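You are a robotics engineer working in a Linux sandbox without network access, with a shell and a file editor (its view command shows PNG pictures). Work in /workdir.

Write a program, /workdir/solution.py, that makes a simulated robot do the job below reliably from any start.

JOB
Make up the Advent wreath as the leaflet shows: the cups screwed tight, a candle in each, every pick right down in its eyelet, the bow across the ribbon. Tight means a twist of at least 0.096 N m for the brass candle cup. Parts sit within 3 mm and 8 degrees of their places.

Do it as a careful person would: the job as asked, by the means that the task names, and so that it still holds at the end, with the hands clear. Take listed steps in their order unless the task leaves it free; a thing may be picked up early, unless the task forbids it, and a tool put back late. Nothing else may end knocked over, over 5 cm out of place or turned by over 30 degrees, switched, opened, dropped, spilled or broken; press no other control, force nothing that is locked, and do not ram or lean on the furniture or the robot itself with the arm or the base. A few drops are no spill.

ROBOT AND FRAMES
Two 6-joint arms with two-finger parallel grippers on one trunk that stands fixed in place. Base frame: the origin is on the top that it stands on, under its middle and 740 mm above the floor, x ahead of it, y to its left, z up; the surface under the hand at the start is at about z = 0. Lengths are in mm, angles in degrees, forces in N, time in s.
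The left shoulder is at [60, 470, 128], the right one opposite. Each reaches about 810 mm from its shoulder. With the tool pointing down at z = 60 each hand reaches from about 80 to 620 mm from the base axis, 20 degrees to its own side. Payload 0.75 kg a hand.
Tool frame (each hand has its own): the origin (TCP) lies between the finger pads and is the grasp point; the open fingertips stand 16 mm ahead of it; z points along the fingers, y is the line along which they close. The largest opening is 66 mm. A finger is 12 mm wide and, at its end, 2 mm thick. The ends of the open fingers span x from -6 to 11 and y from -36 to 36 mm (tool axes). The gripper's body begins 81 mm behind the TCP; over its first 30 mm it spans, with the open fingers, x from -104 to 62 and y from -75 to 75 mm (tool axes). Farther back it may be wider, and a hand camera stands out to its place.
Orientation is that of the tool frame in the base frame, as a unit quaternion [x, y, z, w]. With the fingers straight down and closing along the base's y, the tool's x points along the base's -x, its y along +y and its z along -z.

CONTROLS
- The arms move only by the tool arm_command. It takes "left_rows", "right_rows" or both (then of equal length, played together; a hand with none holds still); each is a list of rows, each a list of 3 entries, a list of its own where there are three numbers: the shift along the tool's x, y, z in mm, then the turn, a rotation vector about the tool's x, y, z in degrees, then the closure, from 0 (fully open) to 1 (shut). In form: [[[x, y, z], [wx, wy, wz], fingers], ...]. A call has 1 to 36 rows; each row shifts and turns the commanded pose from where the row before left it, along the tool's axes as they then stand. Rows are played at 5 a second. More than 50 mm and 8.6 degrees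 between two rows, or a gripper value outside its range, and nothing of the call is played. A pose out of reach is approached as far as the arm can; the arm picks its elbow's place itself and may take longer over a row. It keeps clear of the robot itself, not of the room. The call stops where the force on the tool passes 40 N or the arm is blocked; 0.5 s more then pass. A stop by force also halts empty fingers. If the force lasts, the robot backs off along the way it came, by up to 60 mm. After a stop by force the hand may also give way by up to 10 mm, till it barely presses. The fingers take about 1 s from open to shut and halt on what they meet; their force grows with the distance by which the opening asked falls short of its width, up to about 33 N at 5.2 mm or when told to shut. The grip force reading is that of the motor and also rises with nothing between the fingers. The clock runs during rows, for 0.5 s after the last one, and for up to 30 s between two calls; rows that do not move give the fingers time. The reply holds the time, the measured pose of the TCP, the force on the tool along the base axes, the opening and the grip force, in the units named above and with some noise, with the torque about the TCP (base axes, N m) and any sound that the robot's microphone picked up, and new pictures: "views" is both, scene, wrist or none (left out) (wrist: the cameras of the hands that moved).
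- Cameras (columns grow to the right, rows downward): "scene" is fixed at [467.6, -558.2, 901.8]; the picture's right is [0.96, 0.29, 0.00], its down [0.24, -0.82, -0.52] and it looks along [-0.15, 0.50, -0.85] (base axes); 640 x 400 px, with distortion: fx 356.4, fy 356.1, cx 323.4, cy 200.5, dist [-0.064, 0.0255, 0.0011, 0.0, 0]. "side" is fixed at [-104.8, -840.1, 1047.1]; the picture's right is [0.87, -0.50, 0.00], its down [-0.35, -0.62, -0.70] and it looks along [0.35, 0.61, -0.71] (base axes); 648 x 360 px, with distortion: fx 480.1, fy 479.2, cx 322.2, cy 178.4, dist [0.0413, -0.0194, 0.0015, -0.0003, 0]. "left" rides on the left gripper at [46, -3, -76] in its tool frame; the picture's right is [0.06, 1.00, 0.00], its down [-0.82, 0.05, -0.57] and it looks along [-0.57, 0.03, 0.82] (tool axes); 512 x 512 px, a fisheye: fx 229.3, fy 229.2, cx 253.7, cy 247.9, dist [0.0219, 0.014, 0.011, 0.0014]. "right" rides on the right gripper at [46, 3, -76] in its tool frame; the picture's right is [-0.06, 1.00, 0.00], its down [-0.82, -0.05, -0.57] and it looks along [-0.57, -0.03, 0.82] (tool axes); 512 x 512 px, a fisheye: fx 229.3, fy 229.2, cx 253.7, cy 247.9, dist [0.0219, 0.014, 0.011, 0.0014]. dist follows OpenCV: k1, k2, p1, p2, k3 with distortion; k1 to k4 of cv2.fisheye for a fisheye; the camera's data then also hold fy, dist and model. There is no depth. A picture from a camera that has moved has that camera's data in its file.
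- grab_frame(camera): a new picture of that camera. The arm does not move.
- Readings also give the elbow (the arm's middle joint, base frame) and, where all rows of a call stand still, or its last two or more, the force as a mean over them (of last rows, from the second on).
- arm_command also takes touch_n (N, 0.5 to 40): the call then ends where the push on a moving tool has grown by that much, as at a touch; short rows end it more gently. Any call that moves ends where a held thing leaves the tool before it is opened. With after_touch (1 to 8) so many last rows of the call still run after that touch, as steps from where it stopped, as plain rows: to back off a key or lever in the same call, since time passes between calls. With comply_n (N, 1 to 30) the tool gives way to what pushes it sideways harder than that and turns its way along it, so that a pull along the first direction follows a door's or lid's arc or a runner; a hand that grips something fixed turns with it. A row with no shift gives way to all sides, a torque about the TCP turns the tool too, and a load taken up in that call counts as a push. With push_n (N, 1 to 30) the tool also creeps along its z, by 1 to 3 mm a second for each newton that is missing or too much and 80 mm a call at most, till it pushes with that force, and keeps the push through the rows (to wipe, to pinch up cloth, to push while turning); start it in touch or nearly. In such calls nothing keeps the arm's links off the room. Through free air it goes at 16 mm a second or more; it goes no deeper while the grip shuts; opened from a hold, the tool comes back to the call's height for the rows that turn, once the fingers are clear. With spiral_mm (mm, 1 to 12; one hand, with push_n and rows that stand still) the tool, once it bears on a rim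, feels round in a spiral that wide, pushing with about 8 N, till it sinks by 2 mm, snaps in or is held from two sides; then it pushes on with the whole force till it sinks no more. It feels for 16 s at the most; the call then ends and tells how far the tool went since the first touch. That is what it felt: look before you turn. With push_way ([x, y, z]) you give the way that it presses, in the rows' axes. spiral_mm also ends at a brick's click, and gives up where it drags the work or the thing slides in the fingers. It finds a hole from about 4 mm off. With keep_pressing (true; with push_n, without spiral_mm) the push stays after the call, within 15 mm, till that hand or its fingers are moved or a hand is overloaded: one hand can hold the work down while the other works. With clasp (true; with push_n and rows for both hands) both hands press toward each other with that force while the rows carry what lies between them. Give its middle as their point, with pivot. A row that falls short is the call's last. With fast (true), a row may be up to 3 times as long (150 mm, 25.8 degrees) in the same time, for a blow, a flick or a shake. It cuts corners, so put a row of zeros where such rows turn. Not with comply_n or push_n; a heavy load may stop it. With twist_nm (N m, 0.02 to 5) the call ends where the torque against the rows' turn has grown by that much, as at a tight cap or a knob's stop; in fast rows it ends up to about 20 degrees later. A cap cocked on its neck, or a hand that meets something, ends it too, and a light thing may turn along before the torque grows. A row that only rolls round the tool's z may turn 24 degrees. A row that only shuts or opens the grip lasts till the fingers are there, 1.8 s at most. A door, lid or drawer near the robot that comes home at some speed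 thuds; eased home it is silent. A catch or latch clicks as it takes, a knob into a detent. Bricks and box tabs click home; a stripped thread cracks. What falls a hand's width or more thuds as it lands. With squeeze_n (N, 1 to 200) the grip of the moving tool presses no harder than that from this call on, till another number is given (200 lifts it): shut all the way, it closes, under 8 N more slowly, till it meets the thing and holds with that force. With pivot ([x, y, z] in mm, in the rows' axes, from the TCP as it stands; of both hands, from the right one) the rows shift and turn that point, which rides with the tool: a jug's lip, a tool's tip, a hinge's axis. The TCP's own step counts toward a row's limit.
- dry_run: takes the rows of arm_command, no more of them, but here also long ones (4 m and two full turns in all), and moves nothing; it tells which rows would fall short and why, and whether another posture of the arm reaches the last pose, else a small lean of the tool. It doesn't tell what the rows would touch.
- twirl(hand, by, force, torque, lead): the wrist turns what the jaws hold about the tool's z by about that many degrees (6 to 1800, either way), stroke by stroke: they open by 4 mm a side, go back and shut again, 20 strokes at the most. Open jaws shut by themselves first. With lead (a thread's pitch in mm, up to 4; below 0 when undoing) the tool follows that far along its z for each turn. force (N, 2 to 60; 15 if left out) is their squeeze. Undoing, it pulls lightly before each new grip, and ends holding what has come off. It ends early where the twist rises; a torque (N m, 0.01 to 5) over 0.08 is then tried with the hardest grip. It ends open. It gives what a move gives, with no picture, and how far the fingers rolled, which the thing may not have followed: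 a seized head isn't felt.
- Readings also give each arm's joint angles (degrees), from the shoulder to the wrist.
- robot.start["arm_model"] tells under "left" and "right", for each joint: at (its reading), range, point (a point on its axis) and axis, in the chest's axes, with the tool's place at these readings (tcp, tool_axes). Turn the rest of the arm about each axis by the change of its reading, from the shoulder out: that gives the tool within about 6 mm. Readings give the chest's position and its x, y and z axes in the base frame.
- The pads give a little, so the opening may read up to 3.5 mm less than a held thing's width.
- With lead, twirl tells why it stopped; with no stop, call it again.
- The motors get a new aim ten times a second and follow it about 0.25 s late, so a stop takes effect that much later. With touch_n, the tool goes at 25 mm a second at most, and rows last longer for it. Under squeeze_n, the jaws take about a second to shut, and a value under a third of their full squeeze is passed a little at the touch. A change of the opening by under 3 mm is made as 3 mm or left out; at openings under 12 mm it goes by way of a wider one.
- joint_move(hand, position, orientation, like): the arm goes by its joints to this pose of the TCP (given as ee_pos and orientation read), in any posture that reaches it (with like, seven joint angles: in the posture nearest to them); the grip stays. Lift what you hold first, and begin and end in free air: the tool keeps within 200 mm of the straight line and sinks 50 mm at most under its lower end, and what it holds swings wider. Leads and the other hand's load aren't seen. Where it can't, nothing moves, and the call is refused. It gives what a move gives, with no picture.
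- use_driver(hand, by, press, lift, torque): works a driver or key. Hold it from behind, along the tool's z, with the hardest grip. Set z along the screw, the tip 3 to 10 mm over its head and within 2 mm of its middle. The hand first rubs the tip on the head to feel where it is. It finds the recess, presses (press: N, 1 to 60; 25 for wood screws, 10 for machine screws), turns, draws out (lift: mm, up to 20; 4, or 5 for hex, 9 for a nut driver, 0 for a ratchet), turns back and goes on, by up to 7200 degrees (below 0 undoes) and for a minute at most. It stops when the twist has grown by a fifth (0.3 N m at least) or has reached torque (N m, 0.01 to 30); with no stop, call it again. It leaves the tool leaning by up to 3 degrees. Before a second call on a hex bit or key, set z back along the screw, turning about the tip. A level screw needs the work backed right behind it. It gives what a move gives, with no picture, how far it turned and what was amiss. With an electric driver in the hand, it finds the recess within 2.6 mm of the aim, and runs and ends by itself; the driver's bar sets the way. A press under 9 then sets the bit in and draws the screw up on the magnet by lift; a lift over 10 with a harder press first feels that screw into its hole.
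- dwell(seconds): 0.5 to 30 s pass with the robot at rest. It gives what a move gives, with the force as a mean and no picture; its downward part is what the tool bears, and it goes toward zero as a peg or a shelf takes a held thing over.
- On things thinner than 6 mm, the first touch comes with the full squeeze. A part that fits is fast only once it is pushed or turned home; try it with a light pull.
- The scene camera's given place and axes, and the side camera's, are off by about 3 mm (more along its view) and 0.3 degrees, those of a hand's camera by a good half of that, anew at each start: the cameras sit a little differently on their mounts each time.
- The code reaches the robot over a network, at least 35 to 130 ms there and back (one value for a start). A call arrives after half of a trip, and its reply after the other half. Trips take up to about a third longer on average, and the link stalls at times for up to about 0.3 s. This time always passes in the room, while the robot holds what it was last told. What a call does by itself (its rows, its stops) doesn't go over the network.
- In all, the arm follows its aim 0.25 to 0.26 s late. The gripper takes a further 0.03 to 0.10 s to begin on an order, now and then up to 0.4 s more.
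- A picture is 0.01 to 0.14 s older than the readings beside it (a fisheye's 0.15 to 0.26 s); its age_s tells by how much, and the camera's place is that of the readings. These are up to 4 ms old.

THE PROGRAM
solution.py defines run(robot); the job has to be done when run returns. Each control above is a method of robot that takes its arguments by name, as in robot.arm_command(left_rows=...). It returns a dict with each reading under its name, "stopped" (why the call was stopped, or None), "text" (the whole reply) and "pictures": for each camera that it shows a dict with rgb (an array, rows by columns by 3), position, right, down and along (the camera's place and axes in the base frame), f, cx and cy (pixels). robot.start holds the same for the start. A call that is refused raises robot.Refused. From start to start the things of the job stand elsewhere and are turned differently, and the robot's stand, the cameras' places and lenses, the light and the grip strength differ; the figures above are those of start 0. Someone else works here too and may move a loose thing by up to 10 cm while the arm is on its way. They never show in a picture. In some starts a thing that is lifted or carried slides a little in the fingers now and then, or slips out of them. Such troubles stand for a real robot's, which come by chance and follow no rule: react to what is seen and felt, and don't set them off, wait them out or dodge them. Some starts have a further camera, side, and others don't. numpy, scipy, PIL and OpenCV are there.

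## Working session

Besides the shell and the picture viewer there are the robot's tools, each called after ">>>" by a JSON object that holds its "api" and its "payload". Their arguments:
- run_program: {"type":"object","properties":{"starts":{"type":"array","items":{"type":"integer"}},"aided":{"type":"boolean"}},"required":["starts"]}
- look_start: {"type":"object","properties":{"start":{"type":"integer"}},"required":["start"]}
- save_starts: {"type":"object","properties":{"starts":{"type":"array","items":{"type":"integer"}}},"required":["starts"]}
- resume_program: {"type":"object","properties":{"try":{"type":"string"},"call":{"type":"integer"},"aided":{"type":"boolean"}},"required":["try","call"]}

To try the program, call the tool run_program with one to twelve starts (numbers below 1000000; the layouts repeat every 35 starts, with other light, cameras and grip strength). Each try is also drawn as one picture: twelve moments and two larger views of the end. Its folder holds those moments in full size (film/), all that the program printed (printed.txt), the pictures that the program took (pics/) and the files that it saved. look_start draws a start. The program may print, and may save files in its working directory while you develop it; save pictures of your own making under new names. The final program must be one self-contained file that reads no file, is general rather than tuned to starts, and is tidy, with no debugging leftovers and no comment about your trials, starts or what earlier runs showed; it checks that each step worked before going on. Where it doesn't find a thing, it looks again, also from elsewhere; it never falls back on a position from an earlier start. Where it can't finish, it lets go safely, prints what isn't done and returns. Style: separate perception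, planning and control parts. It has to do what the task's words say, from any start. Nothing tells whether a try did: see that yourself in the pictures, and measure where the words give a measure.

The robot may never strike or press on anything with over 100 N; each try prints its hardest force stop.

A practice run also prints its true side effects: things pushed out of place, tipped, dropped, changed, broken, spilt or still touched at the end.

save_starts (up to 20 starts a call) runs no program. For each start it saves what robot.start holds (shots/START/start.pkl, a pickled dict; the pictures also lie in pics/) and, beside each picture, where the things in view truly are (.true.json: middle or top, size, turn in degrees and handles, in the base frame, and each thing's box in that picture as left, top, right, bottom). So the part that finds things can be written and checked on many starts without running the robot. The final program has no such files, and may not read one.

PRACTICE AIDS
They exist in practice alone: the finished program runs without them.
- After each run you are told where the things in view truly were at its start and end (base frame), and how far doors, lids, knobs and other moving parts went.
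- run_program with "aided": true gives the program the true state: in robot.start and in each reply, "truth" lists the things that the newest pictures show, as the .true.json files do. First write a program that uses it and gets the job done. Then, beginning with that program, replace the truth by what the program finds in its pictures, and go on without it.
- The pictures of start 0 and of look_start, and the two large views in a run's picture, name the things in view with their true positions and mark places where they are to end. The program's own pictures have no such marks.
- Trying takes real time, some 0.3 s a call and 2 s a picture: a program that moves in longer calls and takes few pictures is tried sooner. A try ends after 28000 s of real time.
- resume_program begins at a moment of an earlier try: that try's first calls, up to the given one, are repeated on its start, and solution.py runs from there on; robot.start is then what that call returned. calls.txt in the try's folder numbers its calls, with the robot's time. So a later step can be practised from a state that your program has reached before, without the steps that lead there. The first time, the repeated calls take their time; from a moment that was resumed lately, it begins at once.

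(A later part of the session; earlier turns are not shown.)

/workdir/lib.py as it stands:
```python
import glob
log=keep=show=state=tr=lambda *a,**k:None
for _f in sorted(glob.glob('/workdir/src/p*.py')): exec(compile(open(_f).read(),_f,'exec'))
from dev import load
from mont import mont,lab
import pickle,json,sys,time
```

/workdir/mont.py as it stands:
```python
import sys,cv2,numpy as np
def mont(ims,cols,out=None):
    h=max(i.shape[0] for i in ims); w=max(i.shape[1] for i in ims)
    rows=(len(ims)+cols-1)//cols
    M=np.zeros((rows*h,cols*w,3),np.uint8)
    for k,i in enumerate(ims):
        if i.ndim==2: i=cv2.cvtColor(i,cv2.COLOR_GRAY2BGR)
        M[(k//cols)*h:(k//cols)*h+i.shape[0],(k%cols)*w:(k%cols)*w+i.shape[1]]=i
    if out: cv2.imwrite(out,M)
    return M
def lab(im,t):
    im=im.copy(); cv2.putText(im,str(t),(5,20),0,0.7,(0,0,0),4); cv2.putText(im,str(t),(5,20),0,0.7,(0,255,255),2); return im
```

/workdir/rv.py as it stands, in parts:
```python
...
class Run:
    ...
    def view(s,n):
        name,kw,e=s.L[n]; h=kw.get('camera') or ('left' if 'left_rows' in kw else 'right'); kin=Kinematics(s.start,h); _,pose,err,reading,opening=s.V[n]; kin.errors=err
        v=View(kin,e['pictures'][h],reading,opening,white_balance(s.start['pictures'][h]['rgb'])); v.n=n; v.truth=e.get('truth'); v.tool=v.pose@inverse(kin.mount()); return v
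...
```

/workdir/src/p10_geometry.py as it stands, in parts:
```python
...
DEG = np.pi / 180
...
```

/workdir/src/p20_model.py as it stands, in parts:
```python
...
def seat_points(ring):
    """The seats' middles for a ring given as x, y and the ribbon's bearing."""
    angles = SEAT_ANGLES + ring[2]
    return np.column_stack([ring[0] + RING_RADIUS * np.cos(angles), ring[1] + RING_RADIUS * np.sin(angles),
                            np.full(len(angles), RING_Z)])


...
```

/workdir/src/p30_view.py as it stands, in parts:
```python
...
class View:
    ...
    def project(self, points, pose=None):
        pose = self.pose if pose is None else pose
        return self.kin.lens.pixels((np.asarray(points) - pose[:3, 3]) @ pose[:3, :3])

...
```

>>> {"api": "run_program", "payload": {"starts": [1,7,12], "aided": true}}

```text
start 1: the program ran to its end; ended at 339 s after 181 calls; force stops 0; side effects: aw cup0 is still touched; picture: runs/020_start1/film.png
truly, at the start (base frame, mm): fir ring middle [359.0, -42.0, 32.0], turned 1.0 degrees; advent candle middle [455.0, 168.0, 63.0], turned -90.0 degrees; advent candle middle [454.0, 228.0, 63.0], turned -90.0 degrees; advent candle middle [454.0, 288.0, 63.0], turned -90.0 degrees; advent candle middle [453.0, 348.0, 63.0], turned -90.0 degrees; red bauble pick middle [437.0, -202.0, 40.0], turned -90.0 degrees; pine cone pick middle [438.0, -282.0, 45.0], turned -90.0 degrees; gold bauble pick middle [473.0, -365.0, 38.0], turned -100.0 degrees; gold bauble pick middle [347.0, -203.0, 40.0], turned -90.0 degrees; red bauble pick middle [348.0, -283.0, 40.0], turned -90.0 degrees; pine cone pick middle [349.0, -363.0, 45.0], turned -90.0 degrees; stiff bow pick middle [206.0, -284.0,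 30.0], turned 68.0 degrees; brass candle cup middle [344.0, 205.0, 28.0], turned 148.0 degrees; brass candle cup middle [379.0, 327.0, 28.0], turned 170.0 degrees; brass candle cup middle [194.0, 210.0, 28.0], turned 54.0 degrees; brass candle cup middle [217.0, 317.0, 28.0], turned 124.0 degrees
truly, at the end (base frame, mm): fir ring middle [343.0, -59.0, 32.0], turned 2.0 degrees; advent candle middle [455.0, 168.0, 63.0], turned -90.0 degrees; advent candle middle [454.0, 228.0, 63.0], turned -90.0 degrees; advent candle middle [454.0, 288.0, 63.0], turned -90.0 degrees; advent candle middle [453.0, 348.0, 63.0], turned -90.0 degrees; red bauble pick middle [437.0, -202.0, 40.0], turned -90.0 degrees; pine cone pick middle [438.0, -282.0, 45.0], turned -90.0 degrees; gold bauble pick middle [473.0, -365.0, 38.0], turned -100.0 degrees; gold bauble pick middle [347.0, -203.0, 40.0], turned -90.0 degrees; red bauble pick middle [348.0, -283.0, 40.0], turned -90.0 degrees; pine cone pick middle [349.0, -363.0, 45.0], turned -90.0 degrees; stiff bow pick middle [206.0, -284.0, 30.0], turned 68.0 degrees; brass candle cup middle [408.0, 9.0, 62.0], turned -116.0 degrees; brass candle cup middle [379.0, 327.0, 28.0], turned 170.0 degrees; brass candle cup middle [194.0, 210.0, 28.0], turned 54.0 degrees; brass candle cup middle [217.0, 317.0, 28.0], turned 124.0 degrees
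Trouble('the cup is not between the fingers')

start 7: the program ran to its end; ended at 189 s after 95 calls; force stops 0; side effects: aw cup0 is still touched; picture: runs/020_start7/film.png
truly, at the start (base frame, mm): fir ring middle [382.0, -82.0, 32.0], turned -91.0 degrees; advent candle middle [468.0, 96.0, 63.0], turned -91.0 degrees; advent candle middle [469.0, 156.0, 63.0], turned -91.0 degrees; advent candle middle [470.0, 216.0, 63.0], turned -91.0 degrees; advent candle middle [471.0, 276.0, 63.0], turned -91.0 degrees; red bauble pick middle [442.0, -273.0, 40.0], turned -91.0 degrees; pine cone pick middle [441.0, -353.0, 45.0], turned -91.0 degrees; gold bauble pick middle [460.0, -420.0, 39.0], turned -150.0 degrees; gold bauble pick middle [352.0, -272.0, 40.0], turned -91.0 degrees; red bauble pick middle [351.0, -352.0, 40.0], turned -91.0 degrees; pine cone pick middle [375.0, -412.0, 43.0], turned -148.0 degrees; stiff bow pick middle [184.0, -344.0, 18.0], turned 152.0 degrees; brass candle cup middle [392.0, 93.0, 28.0], turned 63.0 degrees; brass candle cup middle [344.0, 223.0, 28.0], turned -126.0 degrees; brass candle cup middle [308.0, 116.0, 28.0], turned -47.0 degrees; brass candle cup middle [214.0, 272.0, 28.0], turned 178.0 degrees
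truly, at the end (base frame, mm): fir ring middle [382.0, -82.0, 32.0], turned -91.0 degrees; advent candle middle [468.0, 96.0, 63.0], turned -91.0 degrees; advent candle middle [469.0, 156.0, 63.0], turned -91.0 degrees; advent candle middle [470.0, 216.0, 63.0], turned -91.0 degrees; advent candle middle [471.0, 276.0, 63.0], turned -91.0 degrees; red bauble pick middle [442.0, -273.0, 40.0], turned -91.0 degrees; pine cone pick middle [441.0, -353.0, 45.0], turned -91.0 degrees; gold bauble pick middle [460.0, -420.0, 39.0], turned -150.0 degrees; gold bauble pick middle [352.0, -272.0, 40.0], turned -91.0 degrees; red bauble pick middle [351.0, -352.0, 40.0], turned -91.0 degrees; pine cone pick middle [375.0, -412.0, 43.0], turned -148.0 degrees; stiff bow pick middle [184.0, -344.0, 18.0], turned 152.0 degrees; brass candle cup middle [339.0, -127.0, 253.0], turned 56.0 degrees; brass candle cup middle [344.0, 223.0, 28.0], turned -126.0 degrees; brass candle cup middle [308.0, 116.0, 28.0], turned -47.0 degrees; brass candle cup middle [214.0, 272.0, 28.0], turned 178.0 degrees
Trouble('the seat for the cup is not to be seen')

start 12: the program ran to its end; ended at 874 s after 535 calls; force stops 0; side effects: none; picture: runs/020_start12/film.png
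truly, at the start (base frame, mm): fir ring middle [390.0, -69.0, 32.0], turned -91.0 degrees; advent candle middle [476.0, 110.0, 63.0], turned -91.0 degrees; advent candle middle [477.0, 170.0, 63.0], turned -91.0 degrees; advent candle middle [478.0, 230.0, 63.0], turned -91.0 degrees; advent candle middle [479.0, 290.0, 63.0], turned -91.0 degrees; red bauble pick middle [451.0, -234.0, 38.0], turned 59.0 degrees; pine cone pick middle [475.0, -330.0, 43.0], turned -153.0 degrees; gold bauble pick middle [469.0, -432.0, 38.0], turned -63.0 degrees; gold bauble pick middle [359.0, -258.0, 40.0], turned -91.0 degrees; red bauble pick middle [358.0, -338.0, 40.0], turned -91.0 degrees; pine cone pick middle [386.0, -414.0, 43.0], turned 108.0 degrees; stiff bow pick middle [262.0, -278.0, 30.0], turned 30.0 degrees; brass candle cup middle [357.0, 139.0, 28.0], turned 170.0 degrees; brass candle cup middle [379.0, 250.0, 28.0], turned 94.0 degrees; brass candle cup middle [186.0, 182.0, 16.0], turned -124.0 degrees; brass candle cup middle [251.0, 305.0, 28.0], turned -160.0 degrees
truly, at the end (base frame, mm): fir ring middle [430.0, -103.0, 32.0], turned -111.0 degrees; advent candle middle [476.0, 110.0, 63.0], turned -91.0 degrees; advent candle middle [477.0, 170.0, 63.0], turned -91.0 degrees; advent candle middle [478.0, 230.0, 63.0], turned -91.0 degrees; advent candle middle [479.0, 290.0, 63.0], turned -91.0 degrees; red bauble pick middle [363.0, -174.0, 62.0], turned -143.0 degrees; pine cone pick middle [418.0, -197.0, 57.0], turned -121.0 degrees; gold bauble pick middle [470.0, -432.0, 38.0], turned -63.0 degrees; gold bauble pick middle [360.0, -258.0, 40.0], turned -91.0 degrees; red bauble pick middle [358.0, -338.0, 40.0], turned -91.0 degrees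; pine cone pick middle [386.0, -414.0, 43.0], turned 108.0 degrees; stiff bow pick middle [262.0, -278.0, 30.0], turned 30.0 degrees; brass candle cup middle [515.0, -64.0, 60.0], turned 139.0 degrees; brass candle cup middle [341.0, -141.0, 60.0], turned -24.0 degrees; brass candle cup middle [186.0, 182.0, 16.0], turned -124.0 degrees; brass candle cup middle [252.0, 305.0, 28.0], turned -160.0 degrees
Trouble('the red bauble does not sit right')
```

```bash
cd /workdir && for s in 1 7; do echo "--- $s"; cut -c1-260 runs/020_start$s/dev.txt; done
```

```text
--- 1
29 66 misfit 0.44499225487945254 [368.3 -48.2   4.7]
58 110 survey red  [ 443. -208.   55.] T0 q0.81; red  [ 351. -287.   54.] T0 q0.80; cand [463. 283.  66.] T0 q0.79; cand [ 216. -272.   42.] T102 q0.51; cand [463. 344.  66.] T0 q0.82; cand [464. 223.  69.] T0 q0.77; cand [463. 164.  66.] T0 q0.73; cup [203. 2
58 110 ===== cup 1
67 158    examine cup [354.5 200.8  27.6] T0 q0.89
67 158    TRUE brass candle cup [344.0, 205.0, 28.0] yaw 148.0 tilt 0 [12.0, 44.0] [([359.0, -42.0, 32.0], 1.0)]
67 158 grasp left cost 0.1 11.0 24.0
70 167    hover cup [356.2 200.   27.3] T0 q0.90
73 171    at [ 0.1 -0.1 -0.9]
74 173    closed l [354.4 200.9  45.3] F [-1.2  1.1  0.6] op 27.1 22.8 
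78 180    held moved [ 1.2  0.5 -2.3 -0.5  5.  -1.6] tip [13.2  0.4 27.9] op 27.1
78 180    held cup [ 5.5  0.5 13.9] T151 q0.92
80 183    seat 1 [1, 7] [434.5  20.3  45.5] ring [367.8 -47.3 270.5]
88 191      down [-0.4  0.3  7.9] [-0.5  0.2  4.7] [0.2 0.7 2.1] [0.1 0.6 1.6] [1.2 0.8 1.6]
88 191    poke -1 [0.1 6.1 1.6] end [ 0.8 -0.7] [-0.4  0.4  4.8] 27.1
89 192    TRUE brass candle cup [430.0, 29.0, 68.0] yaw 132.0 tilt 3 [50.0, 85.0] [([359.0, -42.0, 32.0], 1.0)]
94 199      down [0.3 0.6 8.6]
94 199    poke 0 [-0.7  0.6  8.6] end [ 0. -0.] [ 0.8 -0.6  0.9] 27.1
95 199    TRUE brass candle cup [424.0, 26.0, 74.0] yaw 132.0 tilt 2 [57.0, 91.0] [([359.0, -42.0, 32.0], 1.0)]
103 208      down [0.6 0.5 7.6] [-0.9  0.4  3.2] [-0.5  0.5  2. ] [0.3 0.7 1.5]
103 208    poke 1 [-2.8  0.7  1.5] end [0. 0.] [0.  0.4 5.2] 27.1
104 209    TRUE brass candle cup [423.0, 28.0, 67.0] yaw 132.0 tilt 3 [50.0, 85.0] [([359.0, -42.0, 32.0], 1.0)]
105 210    TRUE brass candle cup [423.0, 28.0, 67.0] yaw 132.0 tilt 3 [50.0, 85.0] [([359.0, -42.0, 32.0], 1.0)]
109 215    done cup [433.4  21.5  65.4] T2 q0.93
109 215    seated? [-1.1  1.2  1.4] [-0.4  0.4  0.5] askew 0
109 215    TRUE brass candle cup [425.0, 25.0, 63.0] yaw 131.0 tilt 0 [47.0, 79.0] [([359.0, -41.0, 32.0], 1.0)]
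109 215 screw left lean 18 span 160
112 221    cup cup [434.   22.   63.7] T0 q0.75
112 221    TRUE brass candle cup [425.0, 25.0, 63.0] yaw 131.0 tilt 0 [47.0, 79.0] [([359.0, -41.0, 32.0], 1.0)]
115 226    closed l [430.   21.5  79.5] F [ 0.6 -1.2  0.2] op 27.1 22.2 
124 239    twist 20:0.01 40:0.03 60:0.00 80:0.05 100:0.03 120:0.05 140:0.03 160:0.08 [-4.2  5.  -1.9] 27.1
128 250    cup cup [429.1  14.7  62.9] T0 q0.78
128 250    TRUE brass candle cup [419.0, 20.0, 63.0] yaw -29.0 tilt 0 [47.0, 79.0] [([353.0, -47.0, 32.0], 2.0)]
131 254    closed l [426.7  13.7  86.6] F [-1.5  1.9  0.3] op 27.7 22.4 
141 268    twist 20:0.01 40:0.02 60:0.02 80:0.01 100:0.00 120:0.01 140:0.07 145:0.06 165:0.10 [-2.3  4.4  0.4] 27.7
145 278    cup cup [423.    9.3  62.9] T0 q0.77
145 278    TRUE brass candle cup [413.0, 14.0, 62.0] yaw 171.0 tilt 0 [46.0, 78.0] [([348.0, -53.0, 32.0], 2.0)]
148 283    closed l [421.1   9.1  78.4] F [ 0.3 -1.2  0.2] op 27.1 22.4 
158 296    twist 20:0.02 40:0.09 45:0.05 65:0.03 85:0.08 105:0.06 125:0.01 145:0.05 165:0.01 [-3.9  6.2 -0.1] 27.1
162 307    cup cup [415.1   5.7  62.3] T0 q0.77
162 307    TRUE brass candle cup [406.0, 10.0, 62.0] yaw 10.0 tilt 0 [46.0, 78.0] [([342.0, -59.0, 32.0], 3.0)]
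165 311    closed l [412.9   1.3  90.7] F [ 2.6 -2.9  0.4] op 27.4 21.8 
174 324    twist 20:0.05 40:0.06 60:0.05 80:0.06 100:0.03 120:0.00 140:0.07 160:0.09 [-1.8  5.1  3.1] 27.4
178 335    cup cup [417.5   4.6  61.9] T0 q0.78
178 335    TRUE brass candle cup [407.0, 9.0, 62.0] yaw -120.0 tilt 0 [46.0, 78.0] [([343.0, -58.0, 32.0], 2.0)]
181 339    closed l [415.2   4.4  75.9] F [ 0.6 -0.3  0.3] op 39.9 22.6 
181 339 EXC Traceback (most recent call last):
  File "solution.py", line 1969, in run
    if kind is CUP: job.screw_down(seat)
                    ~~~~~~~~~~~~~~^^^^^^
  File "solution.py", line 1870, in screw_down
    self.close(hand, grasps[0], CUP)
    ~~~~~~~~~~^^^^^^^^^^^^^^^^^^^^^^
  File "solution.py", line 1700, in close
    raise Trouble(f"the {kind.name} is not between the fingers")
<run_path>.Trouble: the cup is not between the fingers

--- 7
29 64 misfit 0.2851722310958395 [381.8 -82.8   3.1]
58 107 survey red  [ 444. -273.   51.] T0 q0.83; red  [ 352. -353.   51.] T0 q0.81; cand [470.  97.  63.] T0 q0.77; cand [472. 277.  63.] T0 q0.83; cand [471. 216.  65.] T0 q0.81; bow [ 191. -346.   31.] T0 q0.62; cand [471. 156.  73.] T174 q0.69; cup [214. 27
58 107 ===== cup 2
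67 143    examine cup [393.2  91.6  26.6] T0 q0.86
67 143    TRUE brass candle cup [392.0, 93.0, 28.0] yaw 63.0 tilt 0 [12.0, 44.0] [([382.0, -82.0, 32.0], -91.0)]
67 143 grasp right cost 0.0 11.0 24.0
71 155    hover cup [394.7  93.9  27.4] T0 q0.72
74 159    at [ 1.3 -0.6 -0.4]
75 161    closed r [393.   92.5  46.3] F [-1.9 -3.6 -0. ] op 27.1 26.4 
79 167    held moved [-0.   0.2  0.5 -0.2  2.7  1.5] tip [11.6  0.4 31.4] op 27.1
79 167    held cup [ 4.4  0.2 17.1] T153 q0.89
81 169    seat not found [8, 9]
83 171    seat not found [7, 8, 9]
85 174    seat not found [8, 9, 10]
87 177 locate ring 4.473934650421143 [381.5 -83.    3.1] was [381.8 -82.8   3.1]
89 181    seat not found [8, 9]
91 183    seat not found [8, 9, 10]
93 185    seat not found [7, 8, 9]
95 189 locate ring 4.477991580963135 [381.5 -83.    3.1] was [381.5 -83.    3.1]
95 189 EXC Traceback (most recent call last):
  File "solution.py", line 1968, in run
    log('=====',kind.name,seat); job.mount(kind,seat)
                                 ~~~~~~~~~^^^^^^^^^^^
  File "solution.py", line 1823, in mount
    hand = self.insert(self.pick_up(kind, seat), seat)
  File "solution.py", line 1806, in insert
    rim = self.sight(hand, seat, tool, view)
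  File "solution.py", line 1770, in sight
    raise Trouble(f"the seat for the {kind.name} is not to be seen")
<run_path>.Trouble: the seat for the cup is not to be seen
```

```bash
cd /workdir && grep -v "down \[" runs/020_start12/dev.txt | cut -c1-240
```

```text
29 64 misfit 0.2770784258999524 [385.1 -69.6   3.1]
58 106 survey red  [ 449. -234.   50.] T0 q0.83; red  [ 356. -339.   52.] T0 q0.81; cand [476. 288.  65.] T0 q0.83; cand [ 273. -269.   39.] T95 q0.55; cand [473. 109.  66.] T0 q0.76; cand [475. 229.  66.] T0 q0.80; cand [474. 168.  71.] T0
58 106 ===== cup 2
67 144    examine cup [353.3 137.9  28.6] T0 q0.90
67 144    TRUE brass candle cup [357.0, 139.0, 28.0] yaw 170.0 tilt 0 [12.0, 44.0] [([390.0, -69.0, 32.0], -91.0)]
67 144 grasp left cost 0.0 11.0 24.0
70 152    hover cup [354.3 137.6  28.1] T1 q0.90
73 156    at [ 0.6  0.4 -1.6]
74 158    closed l [353.9 139.1  44.9] F [-0.4  1.1  0.7] op 27.1 23.1 
78 164    held moved [-0.3  0.6 -1.2  3.1  2.  -2.2] tip [10.4 -0.3 28.7] op 27.1
78 164    held cup [ 3.5  0.6 14.3] T154 q0.92
80 167    seat 2 [0, 2, 9] [453.5  -4.2  45.7] ring [385.3 -70.1 179.1]
86 173    poke -1 [0.2 6.  6.3] end [-0. -0.] [ 2.7 -3.3 -0.1] 27.1
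87 174    TRUE brass candle cup [461.0, 0.0, 72.0] yaw 159.0 tilt 4 [54.0, 89.0] [([390.0, -69.0, 32.0], -91.0)]
97 184    poke 0 [-2.3 -0.5 -1.6] end [ 1.4 -0.9] [-0.2  0.3  9.8] 27.3
98 185    TRUE brass candle cup [455.0, -3.0, 63.0] yaw 160.0 tilt 0 [47.0, 79.0] [([389.0, -69.0, 32.0], -91.0)]
99 185    TRUE brass candle cup [455.0, -3.0, 63.0] yaw 160.0 tilt 0 [47.0, 79.0] [([389.0, -69.0, 32.0], -91.0)]
103 190    done cup [451.5  -3.   66.4] T2 q0.95
103 190    seated? [-2.   0.9  2.4] [-1.2 -0.2  1. ] askew 0
103 190    TRUE brass candle cup [455.0, -3.0, 63.0] yaw 160.0 tilt 0 [47.0, 79.0] [([389.0, -69.0, 32.0], -91.0)]
103 190 screw right lean 18 span 120
107 200    cup cup [452.6  -3.5  64.2] T0 q0.91
107 200    TRUE brass candle cup [455.0, -3.0, 63.0] yaw 160.0 tilt 0 [47.0, 79.0] [([389.0, -69.0, 32.0], -91.0)]
110 205    closed r [451.9  -6.3  81.2] F [ 3.6  3.4 -0.2] op 27.3 23.2 
117 214    twist 20:0.00 40:0.03 60:0.00 80:0.01 100:0.01 120:0.02 [-1.   1.2  6.7] 27.3
121 223    cup cup [460.4  -9.1  64.1] T0 q0.88
121 223    TRUE brass candle cup [463.0, -8.0, 63.0] yaw 39.0 tilt 0 [47.0, 79.0] [([395.0, -72.0, 32.0], -93.0)]
123 226    closed r [461.4 -10.4  82. ] F [-1.7 -1.5  1.2] op 27.3 23.1 
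130 236    twist 20:0.02 40:0.06 60:0.04 80:0.06 100:0.01 120:0.03 [-3.4 -3.  -1.5] 27.3
134 244    cup cup [468.9 -16.8  63.9] T0 q0.86
134 244    TRUE brass candle cup [471.0, -16.0, 63.0] yaw -81.0 tilt 0 [47.0, 79.0] [([400.0, -77.0, 32.0], -96.0)]
137 248    closed r [468.7 -17.8  79.2] F [ 4.9  5.4 -0.3] op 27.1 22.7 
144 258    twist 20:0.01 40:0.00 60:0.06 80:0.06 100:0.03 120:0.05 [-3.8 -5.1 -0.4] 27.1
148 266    cup cup [472.8 -23.6  63.4] T0 q0.85
148 266    TRUE brass candle cup [475.0, -23.0, 62.0] yaw 158.0 tilt 0 [46.0, 78.0] [([402.0, -81.0, 32.0], -97.0)]
151 270    closed r [473.4 -26.8  81.1] F [4.9 3.7 0.3] op 27.3 23.3 
158 280    twist 20:0.02 40:0.02 60:0.01 80:0.06 100:0.04 120:0.06 [-3.4 -3.5 -0.4] 27.3
162 288    cup cup [483.5 -29.5  62.6] T0 q0.87
162 288    TRUE brass candle cup [486.0, -30.0, 62.0] yaw 37.0 tilt 0 [46.0, 78.0] [([411.0, -85.0, 32.0], -100.0)]
164 291    closed r [484.6 -31.   80.3] F [-3.4 -2.6  0.4] op 27.3 23.0 
171 301    twist 20:0.02 40:0.00 60:0.01 80:0.04 100:0.00 120:0.11 [-2.  -2.7  0.4] 27.3
175 309    cup cup [491.  -35.7  62.9] T0 q0.85
175 309    TRUE brass candle cup [493.0, -35.0, 62.0] yaw -83.0 tilt 0 [46.0, 78.0] [([416.0, -88.0, 32.0], -101.0)]
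178 313    closed r [493.4 -36.8  82.4] F [ 0.2 -0.9  2.2] op 27.4 23.1 
185 322    twist 20:0.02 40:0.05 60:0.01 80:0.05 100:0.00 120:0.05 [-4.3 -3.5  1.6] 27.4
189 331    cup cup [497.9 -40.   62.7] T0 q0.84
189 331    TRUE brass candle cup [500.0, -40.0, 61.0] yaw 157.0 tilt 0 [45.0, 77.0] [([422.0, -90.0, 32.0], -103.0)]
192 335    closed r [500.  -39.7  79.5] F [2.6 1.6 4. ] op 27.3 22.7 
199 345    twist 20:0.01 40:0.01 60:0.04 80:0.02 100:0.04 120:0.10 [-5.5 -6.6  1.6] 27.2
203 353    cup cup [500.7 -43.   62.4] T0 q0.84
203 353    TRUE brass candle cup [503.0, -43.0, 61.0] yaw 37.0 tilt 0 [45.0, 77.0] [([423.0, -92.0, 32.0], -104.0)]
205 356    closed r [501.7 -44.8  79.9] F [-2.2 -1.2  0.3] op 27.3 22.9 
213 366    twist 20:0.03 40:0.06 60:0.09 65:0.03 85:0.01 105:0.01 125:0.11 [-1.9 -3.2  0. ] 27.3
217 375    cup cup [506.7 -51.6  62.2] T0 q0.84
217 375    TRUE brass candle cup [509.0, -51.0, 61.0] yaw -83.0 tilt 0 [45.0, 77.0] [([427.0, -97.0, 32.0], -107.0)]
219 378    closed r [507.3 -54.4  79.9] F [4.9 4.1 0.1] op 27.3 23.2 
226 387    twist 20:0.02 40:0.04 60:0.04 80:0.05 100:0.01 120:0.06 [-5.  -3.1  0.4] 27.3
230 396    cup cup [509.7 -53.9  61.5] T0 q0.86
230 396    TRUE brass candle cup [512.0, -54.0, 60.0] yaw 156.0 tilt 0 [44.0, 76.0] [([430.0, -98.0, 32.0], -108.0)]
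233 400    closed r [507.5 -60.6  90.7] F [-1.4 -1.1 -3. ] op 27.5 23.5 
235 402    twist 20:0.22 [ 5.5  2.9 -0.3] 27.6
239 407    cup cup [510.4 -58.9  59.8] T0 q0.86
239 407    TRUE brass candle cup [513.0, -59.0, 60.0] yaw 141.0 tilt 0 [44.0, 76.0] [([429.0, -100.0, 32.0], -110.0)]
239 407 ===== cup 0
248 432    examine cup [376.1 249.3  27.8] T0 q0.89
248 432    TRUE brass candle cup [379.0, 250.0, 28.0] yaw 94.0 tilt 0 [12.0, 44.0] [([429.0, -100.0, 32.0], -110.0)]
248 432 grasp left cost 2.8 11.0 45.0
251 437    hover cup [375.8 250.   30.2] T0 q0.84
254 441    at [-0.2 -1.  -0.1]
255 443    closed l [373.5 245.5  45.5] F [ 0.1 -0.5  1.6] op 27.4 23.4 
259 453    held moved [ 0.4  0.1 -1.3  0.8  0.6  0.6] tip [18.9  0.  25.3] op 27.4
259 453    held cup [ 7.4  0.1 14.1] T134 q0.87
261 456    seat not found [5]
263 458    seat not found [5]
265 460    seat not found [7]
267 464 locate ring 1.7711600065231323 [ 420.  -101.     2.8] was [ 435.8 -117.6    3. ]
269 468    seat 0 [0] [ 338.4 -140.2   45. ] ring [423.7 -98.4 161.1]
277 476    poke -1 [0.4 4.8 1.4] end [ 0.3 -0.5] [0.3 1.1 2.9] 27.3
278 477    TRUE brass candle cup [345.0, -138.0, 68.0] yaw -24.0 tilt 3 [50.0, 85.0] [([429.0, -100.0, 32.0], -110.0)]
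288 487    poke 0 [-1.8  0.7 -3.1] end [-0.1 -1.3] [0.  2.9 3.8] 27.3
289 488    TRUE brass candle cup [340.0, -139.0, 63.0] yaw -24.0 tilt 0 [47.0, 79.0] [([428.0, -100.0, 32.0], -110.0)]
290 488    TRUE brass candle cup [340.0, -139.0, 63.0] yaw -24.0 tilt 0 [47.0, 79.0] [([428.0, -100.0, 32.0], -110.0)]
294 493    done cup [ 337.1 -139.    64. ] T1 q0.72
294 493    seated? [-1.3  1.3  0. ] [-0.8  0.5 -0.4] askew 0
294 493    TRUE brass candle cup [340.0, -139.0, 63.0] yaw -24.0 tilt 0 [47.0, 79.0] [([428.0, -100.0, 32.0], -110.0)]
294 493 screw right lean 0 span 300
298 505    cup cup [ 337.7 -140.    64.5] T0 q0.95
298 505    TRUE brass candle cup [340.0, -139.0, 63.0] yaw -24.0 tilt 0 [47.0, 79.0] [([428.0, -100.0, 32.0], -110.0)]
301 510    closed r [ 337.3 -140.2   81.1] F [ 1.8  2.6 -0. ] op 27.0 23.1 
318 532    twist 20:0.07 40:0.05 60:0.03 80:0.05 100:0.03 120:0.05 140:0.04 160:0.03 180:0.05 200:0.06 220:0.09 240:0.07 260:0.06 280:0.11 285:0.05 305:0.04 [-0.2  0.9  1.4] 27.0
323 549    cup cup [ 337.8 -140.3   63.7] T0 q0.94
323 549    TRUE brass candle cup [340.0, -139.0, 62.0] yaw 37.0 tilt 0 [46.0, 78.0] [([428.0, -100.0, 32.0], -110.0)]
325 551    closed r [ 338.3 -139.6   81.4] F [-1.3 -1.7  0. ] op 27.1 22.9 
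341 573    twist 20:0.05 40:0.06 60:0.07 80:0.05 100:0.04 120:0.06 140:0.03 160:0.03 180:0.05 200:0.03 220:0.06 240:0.06 260:0.05 280:0.04 300:0.02 [-0.9 -0.6  0.1] 27.1
346 590    cup cup [ 338.3 -140.4   63. ] T0 q0.94
346 590    TRUE brass candle cup [340.0, -140.0, 62.0] yaw 98.0 tilt 0 [46.0, 78.0] [([429.0, -100.0, 32.0], -110.0)]
348 592    closed r [ 337.  -139.9   80.8] F [-0.9 -1.9  0. ] op 27.2 23.2 
366 615    twist 20:0.06 40:0.04 60:0.06 80:0.11 85:0.05 105:0.05 125:0.03 145:0.03 165:0.05 185:0.06 205:0.01 225:0.02 245:0.04 265:0.10 270:0.05 290:0.01 310:0.07 [-1.4  0.3  5.6] 27.2
371 632    cup cup [ 338.5 -139.    62. ] T0 q0.94
371 632    TRUE brass candle cup [341.0, -138.0, 61.0] yaw 159.0 tilt 0 [45.0, 77.0] [([429.0, -99.0, 32.0], -110.0)]
373 634    closed r [ 339.5 -139.2   80.3] F [-1.7 -2.   0.3] op 27.2 23.5 
384 649    twist 20:0.06 40:0.08 60:0.05 80:0.10 100:0.03 120:0.04 140:0.06 160:0.10 180:0.20 185:0.24 [-2.1 -1.6  1.1] 27.3
388 653    cup cup [ 340.4 -138.    59.6] T0 q0.90
388 653    TRUE brass candle cup [342.0, -137.0, 60.0] yaw -23.0 tilt 0 [44.0, 76.0] [([431.0, -98.0, 32.0], -110.0)]
388 653 ===== pine cone 6
396 676    examine pine cone [ 473.1 -330.5   49.2] T0 q0.71
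396 676    TRUE pine cone pick [475.0, -330.0, 43.0] yaw -153.0 tilt 0 [12.0, 73.0] [([431.0, -98.0, 32.0], -110.0)]
396 676 grasp right cost 0.9 -3.0 25.0
399 685    hover pine cone [ 477.9 -331.2   47.4] T1 q0.77
402 689    at [0.4 0.3 0.6]
403 690    closed r [ 473.  -330.4   54.3] F [-2.4 -0.7  0.5] op 28.0 23.3 
407 697    held moved [-2.5  0.3  5.4  0.9  5.2 -0.6] tip [15.9 -0.4 43. ] op 28.0
407 697    held pine cone [-3.1  0.3 10.1] T150 q0.75
409 700    seat 6 [5, 6] [ 418.7 -191.    43.3] ring [427.  -96.4 160.1]
419 709    poke 0 [ 0.1  0.  -3.8] end [1.5 1. ] [-0.9  0.7  3.8] 27.6
420 709    TRUE pine cone pick [418.0, -195.0, 71.0] yaw -94.0 tilt 6 [38.0, 103.0] [([431.0, -98.0, 32.0], -110.0)]
431 720    poke 1 [ 2.4  0.1 -4.3] end [0.8 0.2] [-1.3 -1.3  6.4] 27.5
432 721    TRUE pine cone pick [419.0, -194.0, 72.0] yaw -93.0 tilt 5 [40.0, 104.0] [([431.0, -98.0, 32.0], -110.0)]
443 732    poke 2 [ 3.1 -0.4 -3. ] end [2.  1.7] [-3.2 -0.6  6.6] 27.5
444 733    TRUE pine cone pick [421.0, -192.0, 73.0] yaw -93.0 tilt 3 [42.0, 105.0] [([431.0, -98.0, 32.0], -110.0)]
447 737    held moved [-0.4 -0.6 -3.   0.2  1.2  2.5] tip [16.2 -0.2 39.6] op 27.3
447 737    held pine cone [-3.5 -0.3  7.2] T149 q0.64
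449 740    seat 6 [5, 6] [ 418.  -191.8   43.9] ring [427.8 -97.3 159.2]
458 749    poke 0 [ 0.6 -0.9 -2.9] end [1.1 0.6] [1.1 0.9 3.7] 27.3
459 749    TRUE pine cone pick [417.0, -193.0, 73.0] yaw -120.0 tilt 3 [42.0, 105.0] [([431.0, -98.0, 32.0], -110.0)]
474 763    poke 1 [  2.   -0.4 -19.8] end [3.  1.3] [-2.3 -2.3  8.3] 27.3
475 764    TRUE pine cone pick [420.0, -192.0, 57.0] yaw -119.0 tilt 0 [26.0, 87.0] [([431.0, -98.0, 32.0], -110.0)]
476 766    press 2 [  5.1   1.4 -20. ] [-1.1 -1.  11.4] 27.3
477 767    press 4 [  4.8   1.6 -20.1] [ 2.5  1.3 11.7] 27.3
478 768    press 5 [  4.3   1.7 -20.7] [ 4.4  2.2 13.7] 27.3
479 769    TRUE pine cone pick [419.0, -192.0, 57.0] yaw -120.0 tilt 0 [26.0, 87.0] [([431.0, -98.0, 32.0], -110.0)]
483 774    done pine cone [ 419.8 -191.5   62.2] T4 q0.50
483 774    seated? [ 1.6  0.4 -1.8] [ 0.4  0.  -0.9] askew 0
483 774    TRUE pine cone pick [420.0, -192.0, 57.0] yaw -120.0 tilt 0 [26.0, 87.0] [([431.0, -98.0, 32.0], -110.0)]
483 774 ===== red bauble 5
491 795    examine red bauble [ 447.8 -234.3   47.7] T120 q0.83
491 795    TRUE red bauble pick [451.0, -234.0, 38.0] yaw 59.0 tilt 0 [12.0, 63.0] [([431.0, -98.0, 32.0], -110.0)]
491 795 grasp right cost 16.6 0.0 -59.99999999999999
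495 809    hover red bauble [ 447.3 -231.7   49. ] T121 q0.89
498 814    at [0.2 0.1 0.4]
499 815    closed r [ 449.9 -239.1   52.9] F [ 0.9 -0.8  1.8] op 28.4 23.0 
503 826    held moved [-0.1 -0.  -0.3  1.6  1.1  0.5] tip [-30.6  -0.8  25.4] op 28.4
503 826    held red bauble [ 0.2 -0.   6.8] T121 q0.81
505 828    seat 5 [3, 5] [ 371.9 -175.8   45.6] ring [426.4 -98.  160. ]
518 839    poke 0 [ -0.7  -0.3 -13. ] end [0.6 1.6] [0.6 1.7 4.8] 28.4
519 840    TRUE red bauble pick [368.0, -169.0, 72.0] yaw -152.0 tilt 119 [41.0, 103.0] [([431.0, -98.0, 32.0], -110.0)]
520 841    press 2 [  1.6  -0.7 -17.9] [1.8 2.9 5.3] 28.4
521 842    press 4 [  1.8  -2.9 -21.2] [ 0.2  4.1 13.8] 28.4
522 844    press 5 [  0.8  -5.5 -24.7] [ 1.1  6.6 19. ] 28.4
523 845    TRUE red bauble pick [363.0, -174.0, 62.0] yaw -143.0 tilt 111 [33.0, 91.0] [([430.0, -103.0, 32.0], -111.0)]
527 850    done red bauble [ 369.  -180.    59.3] T1 q0.77
527 850    seated? [-2.9 -4.2 -2.7] [-2.2 -4.7 -1.5] askew 0
527 850    TRUE red bauble pick [363.0, -174.0, 62.0] yaw -143.0 tilt 111 [33.0, 91.0] [([430.0, -103.0, 32.0], -111.0)]
535 874    done red bauble [ 369.4 -179.7   57.9] T1 q0.73
535 874    seated? [-2.5 -3.9 -4.1] [-2.5 -3.9 -4.1] askew 0
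535 874    TRUE red bauble pick [363.0, -174.0, 62.0] yaw -143.0 tilt 111 [33.0, 91.0] [([430.0, -103.0, 32.0], -111.0)]
535 874 EXC Traceback (most recent call last):
  File "solution.py", line 1968, in run
    log('=====',kind.name,seat); job.mount(kind,seat)
                                 ~~~~~~~~~^^^^^^^^^^^
  File "solution.py", line 1827, in mount
    raise Trouble(f"the {kind.name} does not sit right")
<run_path>.Trouble: the red bauble does not sit right
```

```bash
cd /workdir && cat rv.py fv.py dev.py ed.py && ls runs/020_start7 runs/020_start7/pics | head -80 | tr '\n' ' '
```

```text
# rebuild the views and fits of a run
from lib import *
import glob
def _stream(p):
    out=[]
    if not glob.glob(p): return out
    with open(p,'rb') as f:
        while True:
            try: out.append(pickle.load(f))
            except EOFError: return out
class Run:
    def __init__(s,run):
        s.L={n:(name,kw,e) for n,name,kw,e in load(run)}; d=sorted(glob.glob(f'/workdir/runs/{run}*'),key=len)[0]
        s.start=s.L[0][2]; s.V={v[0]:v for v in _stream(d+'/views.pkl')}; s.F=_stream(d+'/fits.pkl')
        import os
        if os.path.exists(d+'/start.pkl'): s.start=pickle.load(open(d+'/start.pkl','rb'))
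    def view(s,n):
        name,kw,e=s.L[n]; h=kw.get('camera') or ('left' if 'left_rows' in kw else 'right'); kin=Kinematics(s.start,h); _,pose,err,reading,opening=s.V[n]; kin.errors=err
        v=View(kin,e['pictures'][h],reading,opening,white_balance(s.start['pictures'][h]['rgb'])); v.n=n; v.truth=e.get('truth'); v.tool=v.pose@inverse(kin.mount()); return v
    def fit(s,n):
        for m,tag,name,pose,rim in s.F:
            if m==n: return Part([k for k in KINDS if k.name==name][0],pose),rim
def over(view,part,text='',half=None,floor=-np.inf):
    half=half or part.kind.size+4
    w=Window(view,part.middle,half,half/150); im=w.cut(np.ascontiguousarray(view.rgb[...,::-1])); im=np.uint8(255*(np.clip(im,0,255)/255)**.7)
    d=w.draw(part.kind,part.pose,floor)
    for k,col in((0,(255,255,0)),(1,(0,255,255))):
        for c in cv2.findContours(np.uint8(d[...,k]>.5),cv2.RETR_LIST,cv2.CHAIN_APPROX_NONE)[0]:
            c=c[::3,0]; im[c[:,1],c[:,0]]=col
    return lab(im,text)
np.set_printoptions(precision=1,suppress=True,linewidth=200)
# fv.py run first-last [tags] [cols]: montage of fit overlays
import sys,glob,cv2
from mont import *
ims=[]
for run in sys.argv[1].split(','):
  for f in sorted(glob.glob(f'runs/{run}/fit/*.png')):
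    n,tag=f.split('/')[-1][:-4].split('_')
    if any(int(p.split('-')[0])<=int(n)<=int(p.split('-')[-1]) for p in sys.argv[2].split(',')) and (len(sys.argv)<4 or sys.argv[3]=='all' or tag in sys.argv[3].split(',')): ims.append(cv2.resize(cv2.imread(f),(240,240)))
mont(ims[:42],min(len(ims),int(sys.argv[4]) if len(sys.argv)>4 else 6),'v/a.png'); print(len(ims))
import numpy as np, os, pickle, time, cv2
from scipy.spatial.transform import Rotation as Rot
np.set_printoptions(precision=2,suppress=True,linewidth=160)
DOWN=np.diag([-1.,1.,-1.])
def R_of(yaw=0,pitch=0,roll=0):
    return (Rot.from_euler('z',yaw,degrees=True)*Rot.from_euler('y',-pitch,degrees=True)).as_matrix()@DOWN@Rot.from_euler('z',roll,degrees=True).as_matrix()
class Rec:
    """records every call"""
    def __init__(s,robot):
        s._r=robot; s.start=robot.start; s.Refused=robot.Refused; s.n=0; s._save('start',{},robot.start); s.last=robot.start
    def _save(s,name,kw,d):
        e=dict(d)
        if d.get('pictures'):
            e['pictures']={k:{**v,'rgb':cv2.imencode('.png',v['rgb'])[1]} for k,v in d['pictures'].items()}
        with open('log.pkl','ab') as f: pickle.dump((s.n,name,kw,e),f)
    def __getattr__(s,name):
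        def f(**kw):
            d=getattr(s._r,name)(**kw); s.n+=1; s._save(name,kw,d)
            if 'left_ee_pos' in d: s.last=d
            s.truth=d.get('truth')
            return d
        return f
def load(run):
    import glob
    p=sorted(glob.glob(f'/workdir/runs/{run}*/log.pkl'),key=len)[0]; out=[]
    with open(p,'rb') as f:
        while True:
            try: n,name,kw,e=pickle.load(f)
            except EOFError: break
            for k,v in (e.get('pictures') or {}).items(): v['rgb']=cv2.imdecode(v['rgb'],1)
            out.append((n,name,kw,e))
    return out
class Arm:
    def __init__(s,robot,h): s.r=robot; s.h=h; s.g=0
    def pose(s):
        d=s.r.last; return np.array(d[s.h+'_ee_pos'],float),Rot.from_quat(d[s.h+'_orientation']).as_matrix()
    def rows(s,rows,**kw):
        return s.r.arm_command(**{s.h+'_rows':rows},**kw)
    def show(s,tag=''):
        d=s.r.last; h=s.h
        print(s.r.n,tag,h,d['time_s'],d[h+'_ee_pos'],'F',d[h+'_force'],'T',d[h+'_ft_torque'],'op',d[h+'_opening'],d[h+'_grasp_force'],d['stopped'])
    def rel(s,dp,g=None,n=1,hold=1,**kw):
        if g is not None: s.g=g
        p0,R0=s.pose()
        return s.rows([[list(R0.T@np.array(dp,float)/n),[0,0,0],s.g]]*n+[[[0,0,0],[0,0,0],s.g]]*hold,**kw)
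    def move(s,p,R,g=None,step=25,hold=1,quiet=False,**kw):
        if g is not None: s.g=g
        g=s.g
        p0,R0=s.pose(); p=np.array(p,float)
        rv=Rot.from_matrix(R0.T@R).as_rotvec(degrees=True)
        n=int(max(1,np.ceil(np.linalg.norm(p-p0)/step),np.ceil(np.linalg.norm(rv)/7)))
        rows=[]
        for i in range(n):
            Ri=R0@Rot.from_rotvec(rv*i/n,degrees=True).as_matrix()
            rows.append([list(Ri.T@(p-p0)/n),list(rv/n),g])
        rows+=[[[0,0,0],[0,0,0],g]]*hold
        d=s.rows(rows,**kw)
        p1,R1=s.pose()
        if not quiet: print(s.r.n,s.h,'err',(p1-p).round(1),Rot.from_matrix(R.T@R1).as_rotvec(degrees=True).round(1),d['stopped'],d[s.h+'_force'],d['time_s'])
        return d
def sub(f,a,b):
    f='/workdir/src/'+f if not f.startswith('/') else f
    import glob; f=glob.glob(f+'*')[0]
    s=open(f).read(); assert s.count(a)==1,(f,a,s.count(a)); open(f,'w').write(s.replace(a,b))
def between(f,a,b,new):
    """replace from marker a up to (not including) marker b"""
    import glob; f=glob.glob('/workdir/src/'+f+'*')[0]
    s=open(f).read(); assert s.count(a)==1,(f,a,s.count(a)); i=s.index(a); j=s.index(b,i+1) if b else len(s); open(f,'w').write(s[:i]+new+s[j:])
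runs/020_start7: calls.txt dev.txt film film.png fit fits.pkl log.pkl pics printed.txt solution.py views.pkl  runs/020_start7/pics: 000_left.json 000_left.png 000_right.json 000_right.png 000_scene.json 000_scene.png 000_side.json 000_side.png 006_right.json 006_right.png 009_right.json 009_right.png 011_right.json 011_right.png 014_right.json 014_right.png 017_right.json 017_right.png 019_right.json 019_right.png 023_left.json 023_left.png 026_left.json 026_left.png 028_left.json 028_left.png 031_left.json 031_left.png 034_left.json 034_left.png 036_left.json 036_left.png 040_left.json 040_left.png 042_left.json 042_left.png 045_left.json 045_left.png 047_left.json 047_left.png 050_left.json 050_left.png 052_left.json 052_left.png 055_left.json 055_left.png 058_right.json 058_right.png 061_right.json 061_right.png 063_right.json 063_right.png 066_right.json 066_right.png 069_right.json 069_right.png 071_right.json 071_right.png 074_right.json 074_right.png 079_left.json 079_left.png 082_left.json 082_left.png 086_left.json 086_left.png 
```

```bash
cd /workdir; cat lib.py; cat data.py
```

```text
import glob
log=keep=show=state=tr=lambda *a,**k:None
for _f in sorted(glob.glob('/workdir/src/p*.py')): exec(compile(open(_f).read(),_f,'exec'))
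from dev import load
from mont import mont,lab
import pickle,json,sys,time
from lib import *
import glob,os
np.set_printoptions(precision=2,suppress=True,linewidth=200)
def dataset(run):
    """views of a data run with calibrated kinematics: list of (n,hand,tag,view), truth in own frame"""
    d=glob.glob(f'/workdir/runs/{run}')[0]; L=load(run); st=L[0][3]; last=st
    K={h:Kinematics(st,h) for h in('left','right')}; bal={h:white_balance(st['pictures'][h]['rgb']) for h in K}
    ring,K['left'].errors,K['right'].errors,off=pickle.load(open(d+'/cal.pkl','rb'))
    tags={}
    with open(d+'/views.pkl','rb') as f:
        while True:
            try: v=pickle.load(f); tags[v[0]]=v[2]
            except EOFError: break
    V=[]
    for n,name,kw,e in L:
        if 'left_ee_pos' in e: last=e
        for h,p in (e.get('pictures') or {}).items():
            if h in K and n in tags:
                v=View(K[h],p,np.radians(last[h+'_joint angles'])[Kinematics.JOINTS],last[h+'_opening'],bal[h]); v.n,v.hand,v.tag,v.raw,v.truth=n,h,tags[n],p['rgb'],e.get('truth'); V.append(v)
    return V,[dict(t,p=np.array(t['centre'])+off) for t in st['truth']],ring,K
STARTS=[0,2,5,6,8,14,18,21,23,32]
NM={'bra':CUP,'pin':CONE,'gol':GOLD_BAUBLE,'red':RED_BAUBLE,'sti':BOW,'adv':CANDLE}
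def closeups(s,pre='014'):
    V,T,ring,K=dataset(f'{pre}_start{s}'); G={}
    for v in V:
        if v.tag.startswith('close'): G.setdefault(v.tag,[]).append(v)
    for tag,vs in G.items():
        _,name,c=tag.split('|'); c=np.array(c.split(),float); t=min(T,key=lambda t:norm(np.array(t['centre'])-c))
        yield t,NM[name[:3]],vs,[v for v in V if v.tag=='survey']
def overlay(v,kind,pose,floor=-50,half=48,cell=.4,centre=None,gamma=.7):
    w=Window(v,pose[:3,3] if centre is None else centre,half,cell); im=w.cut(np.ascontiguousarray(v.rgb[...,::-1])); im=np.uint8(255*(np.clip(im,0,255)/255)**gamma)
    im[w.seen<.5]=im[w.seen<.5]*.7+[40,0,0]
    d=w.draw(kind,pose,floor)
    for k,col in((0,(255,255,0)),(1,(0,255,255))):
        cs,_=cv2.findContours(np.uint8(d[...,k]>.5),cv2.RETR_LIST,cv2.CHAIN_APPROX_NONE)
        for c in cs:
            c=c[::3,0]; im[c[:,1],c[:,0]]=col
    return im
```

```bash
cd /workdir && cat > t35.py <<'E'
from rv import *
ims=[]
for run,ns,ring in (('020_start7',(81,83,85),np.array([381.8,-82.8,179*DEG])),('020_start12',(261,263,267),np.array([424,-98.4,161*DEG]))):
    R=Run(run)
    for n in ns:
        v=R.view(n); im=np.uint8(np.clip(v.rgb[...,::-1],0,255)).copy(); im[v.seen<.5]=im[v.seen<.5]*.7+[40,0,0]
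        for p in v.project(seat_points(ring)): cv2.circle(im,np.int32(p),2,(255,0,255),-1)
        ims.append(lab(im,str(n)))
mont(ims,3,'v/a.png')
E
python t35.py
```

```text
(no output)
```

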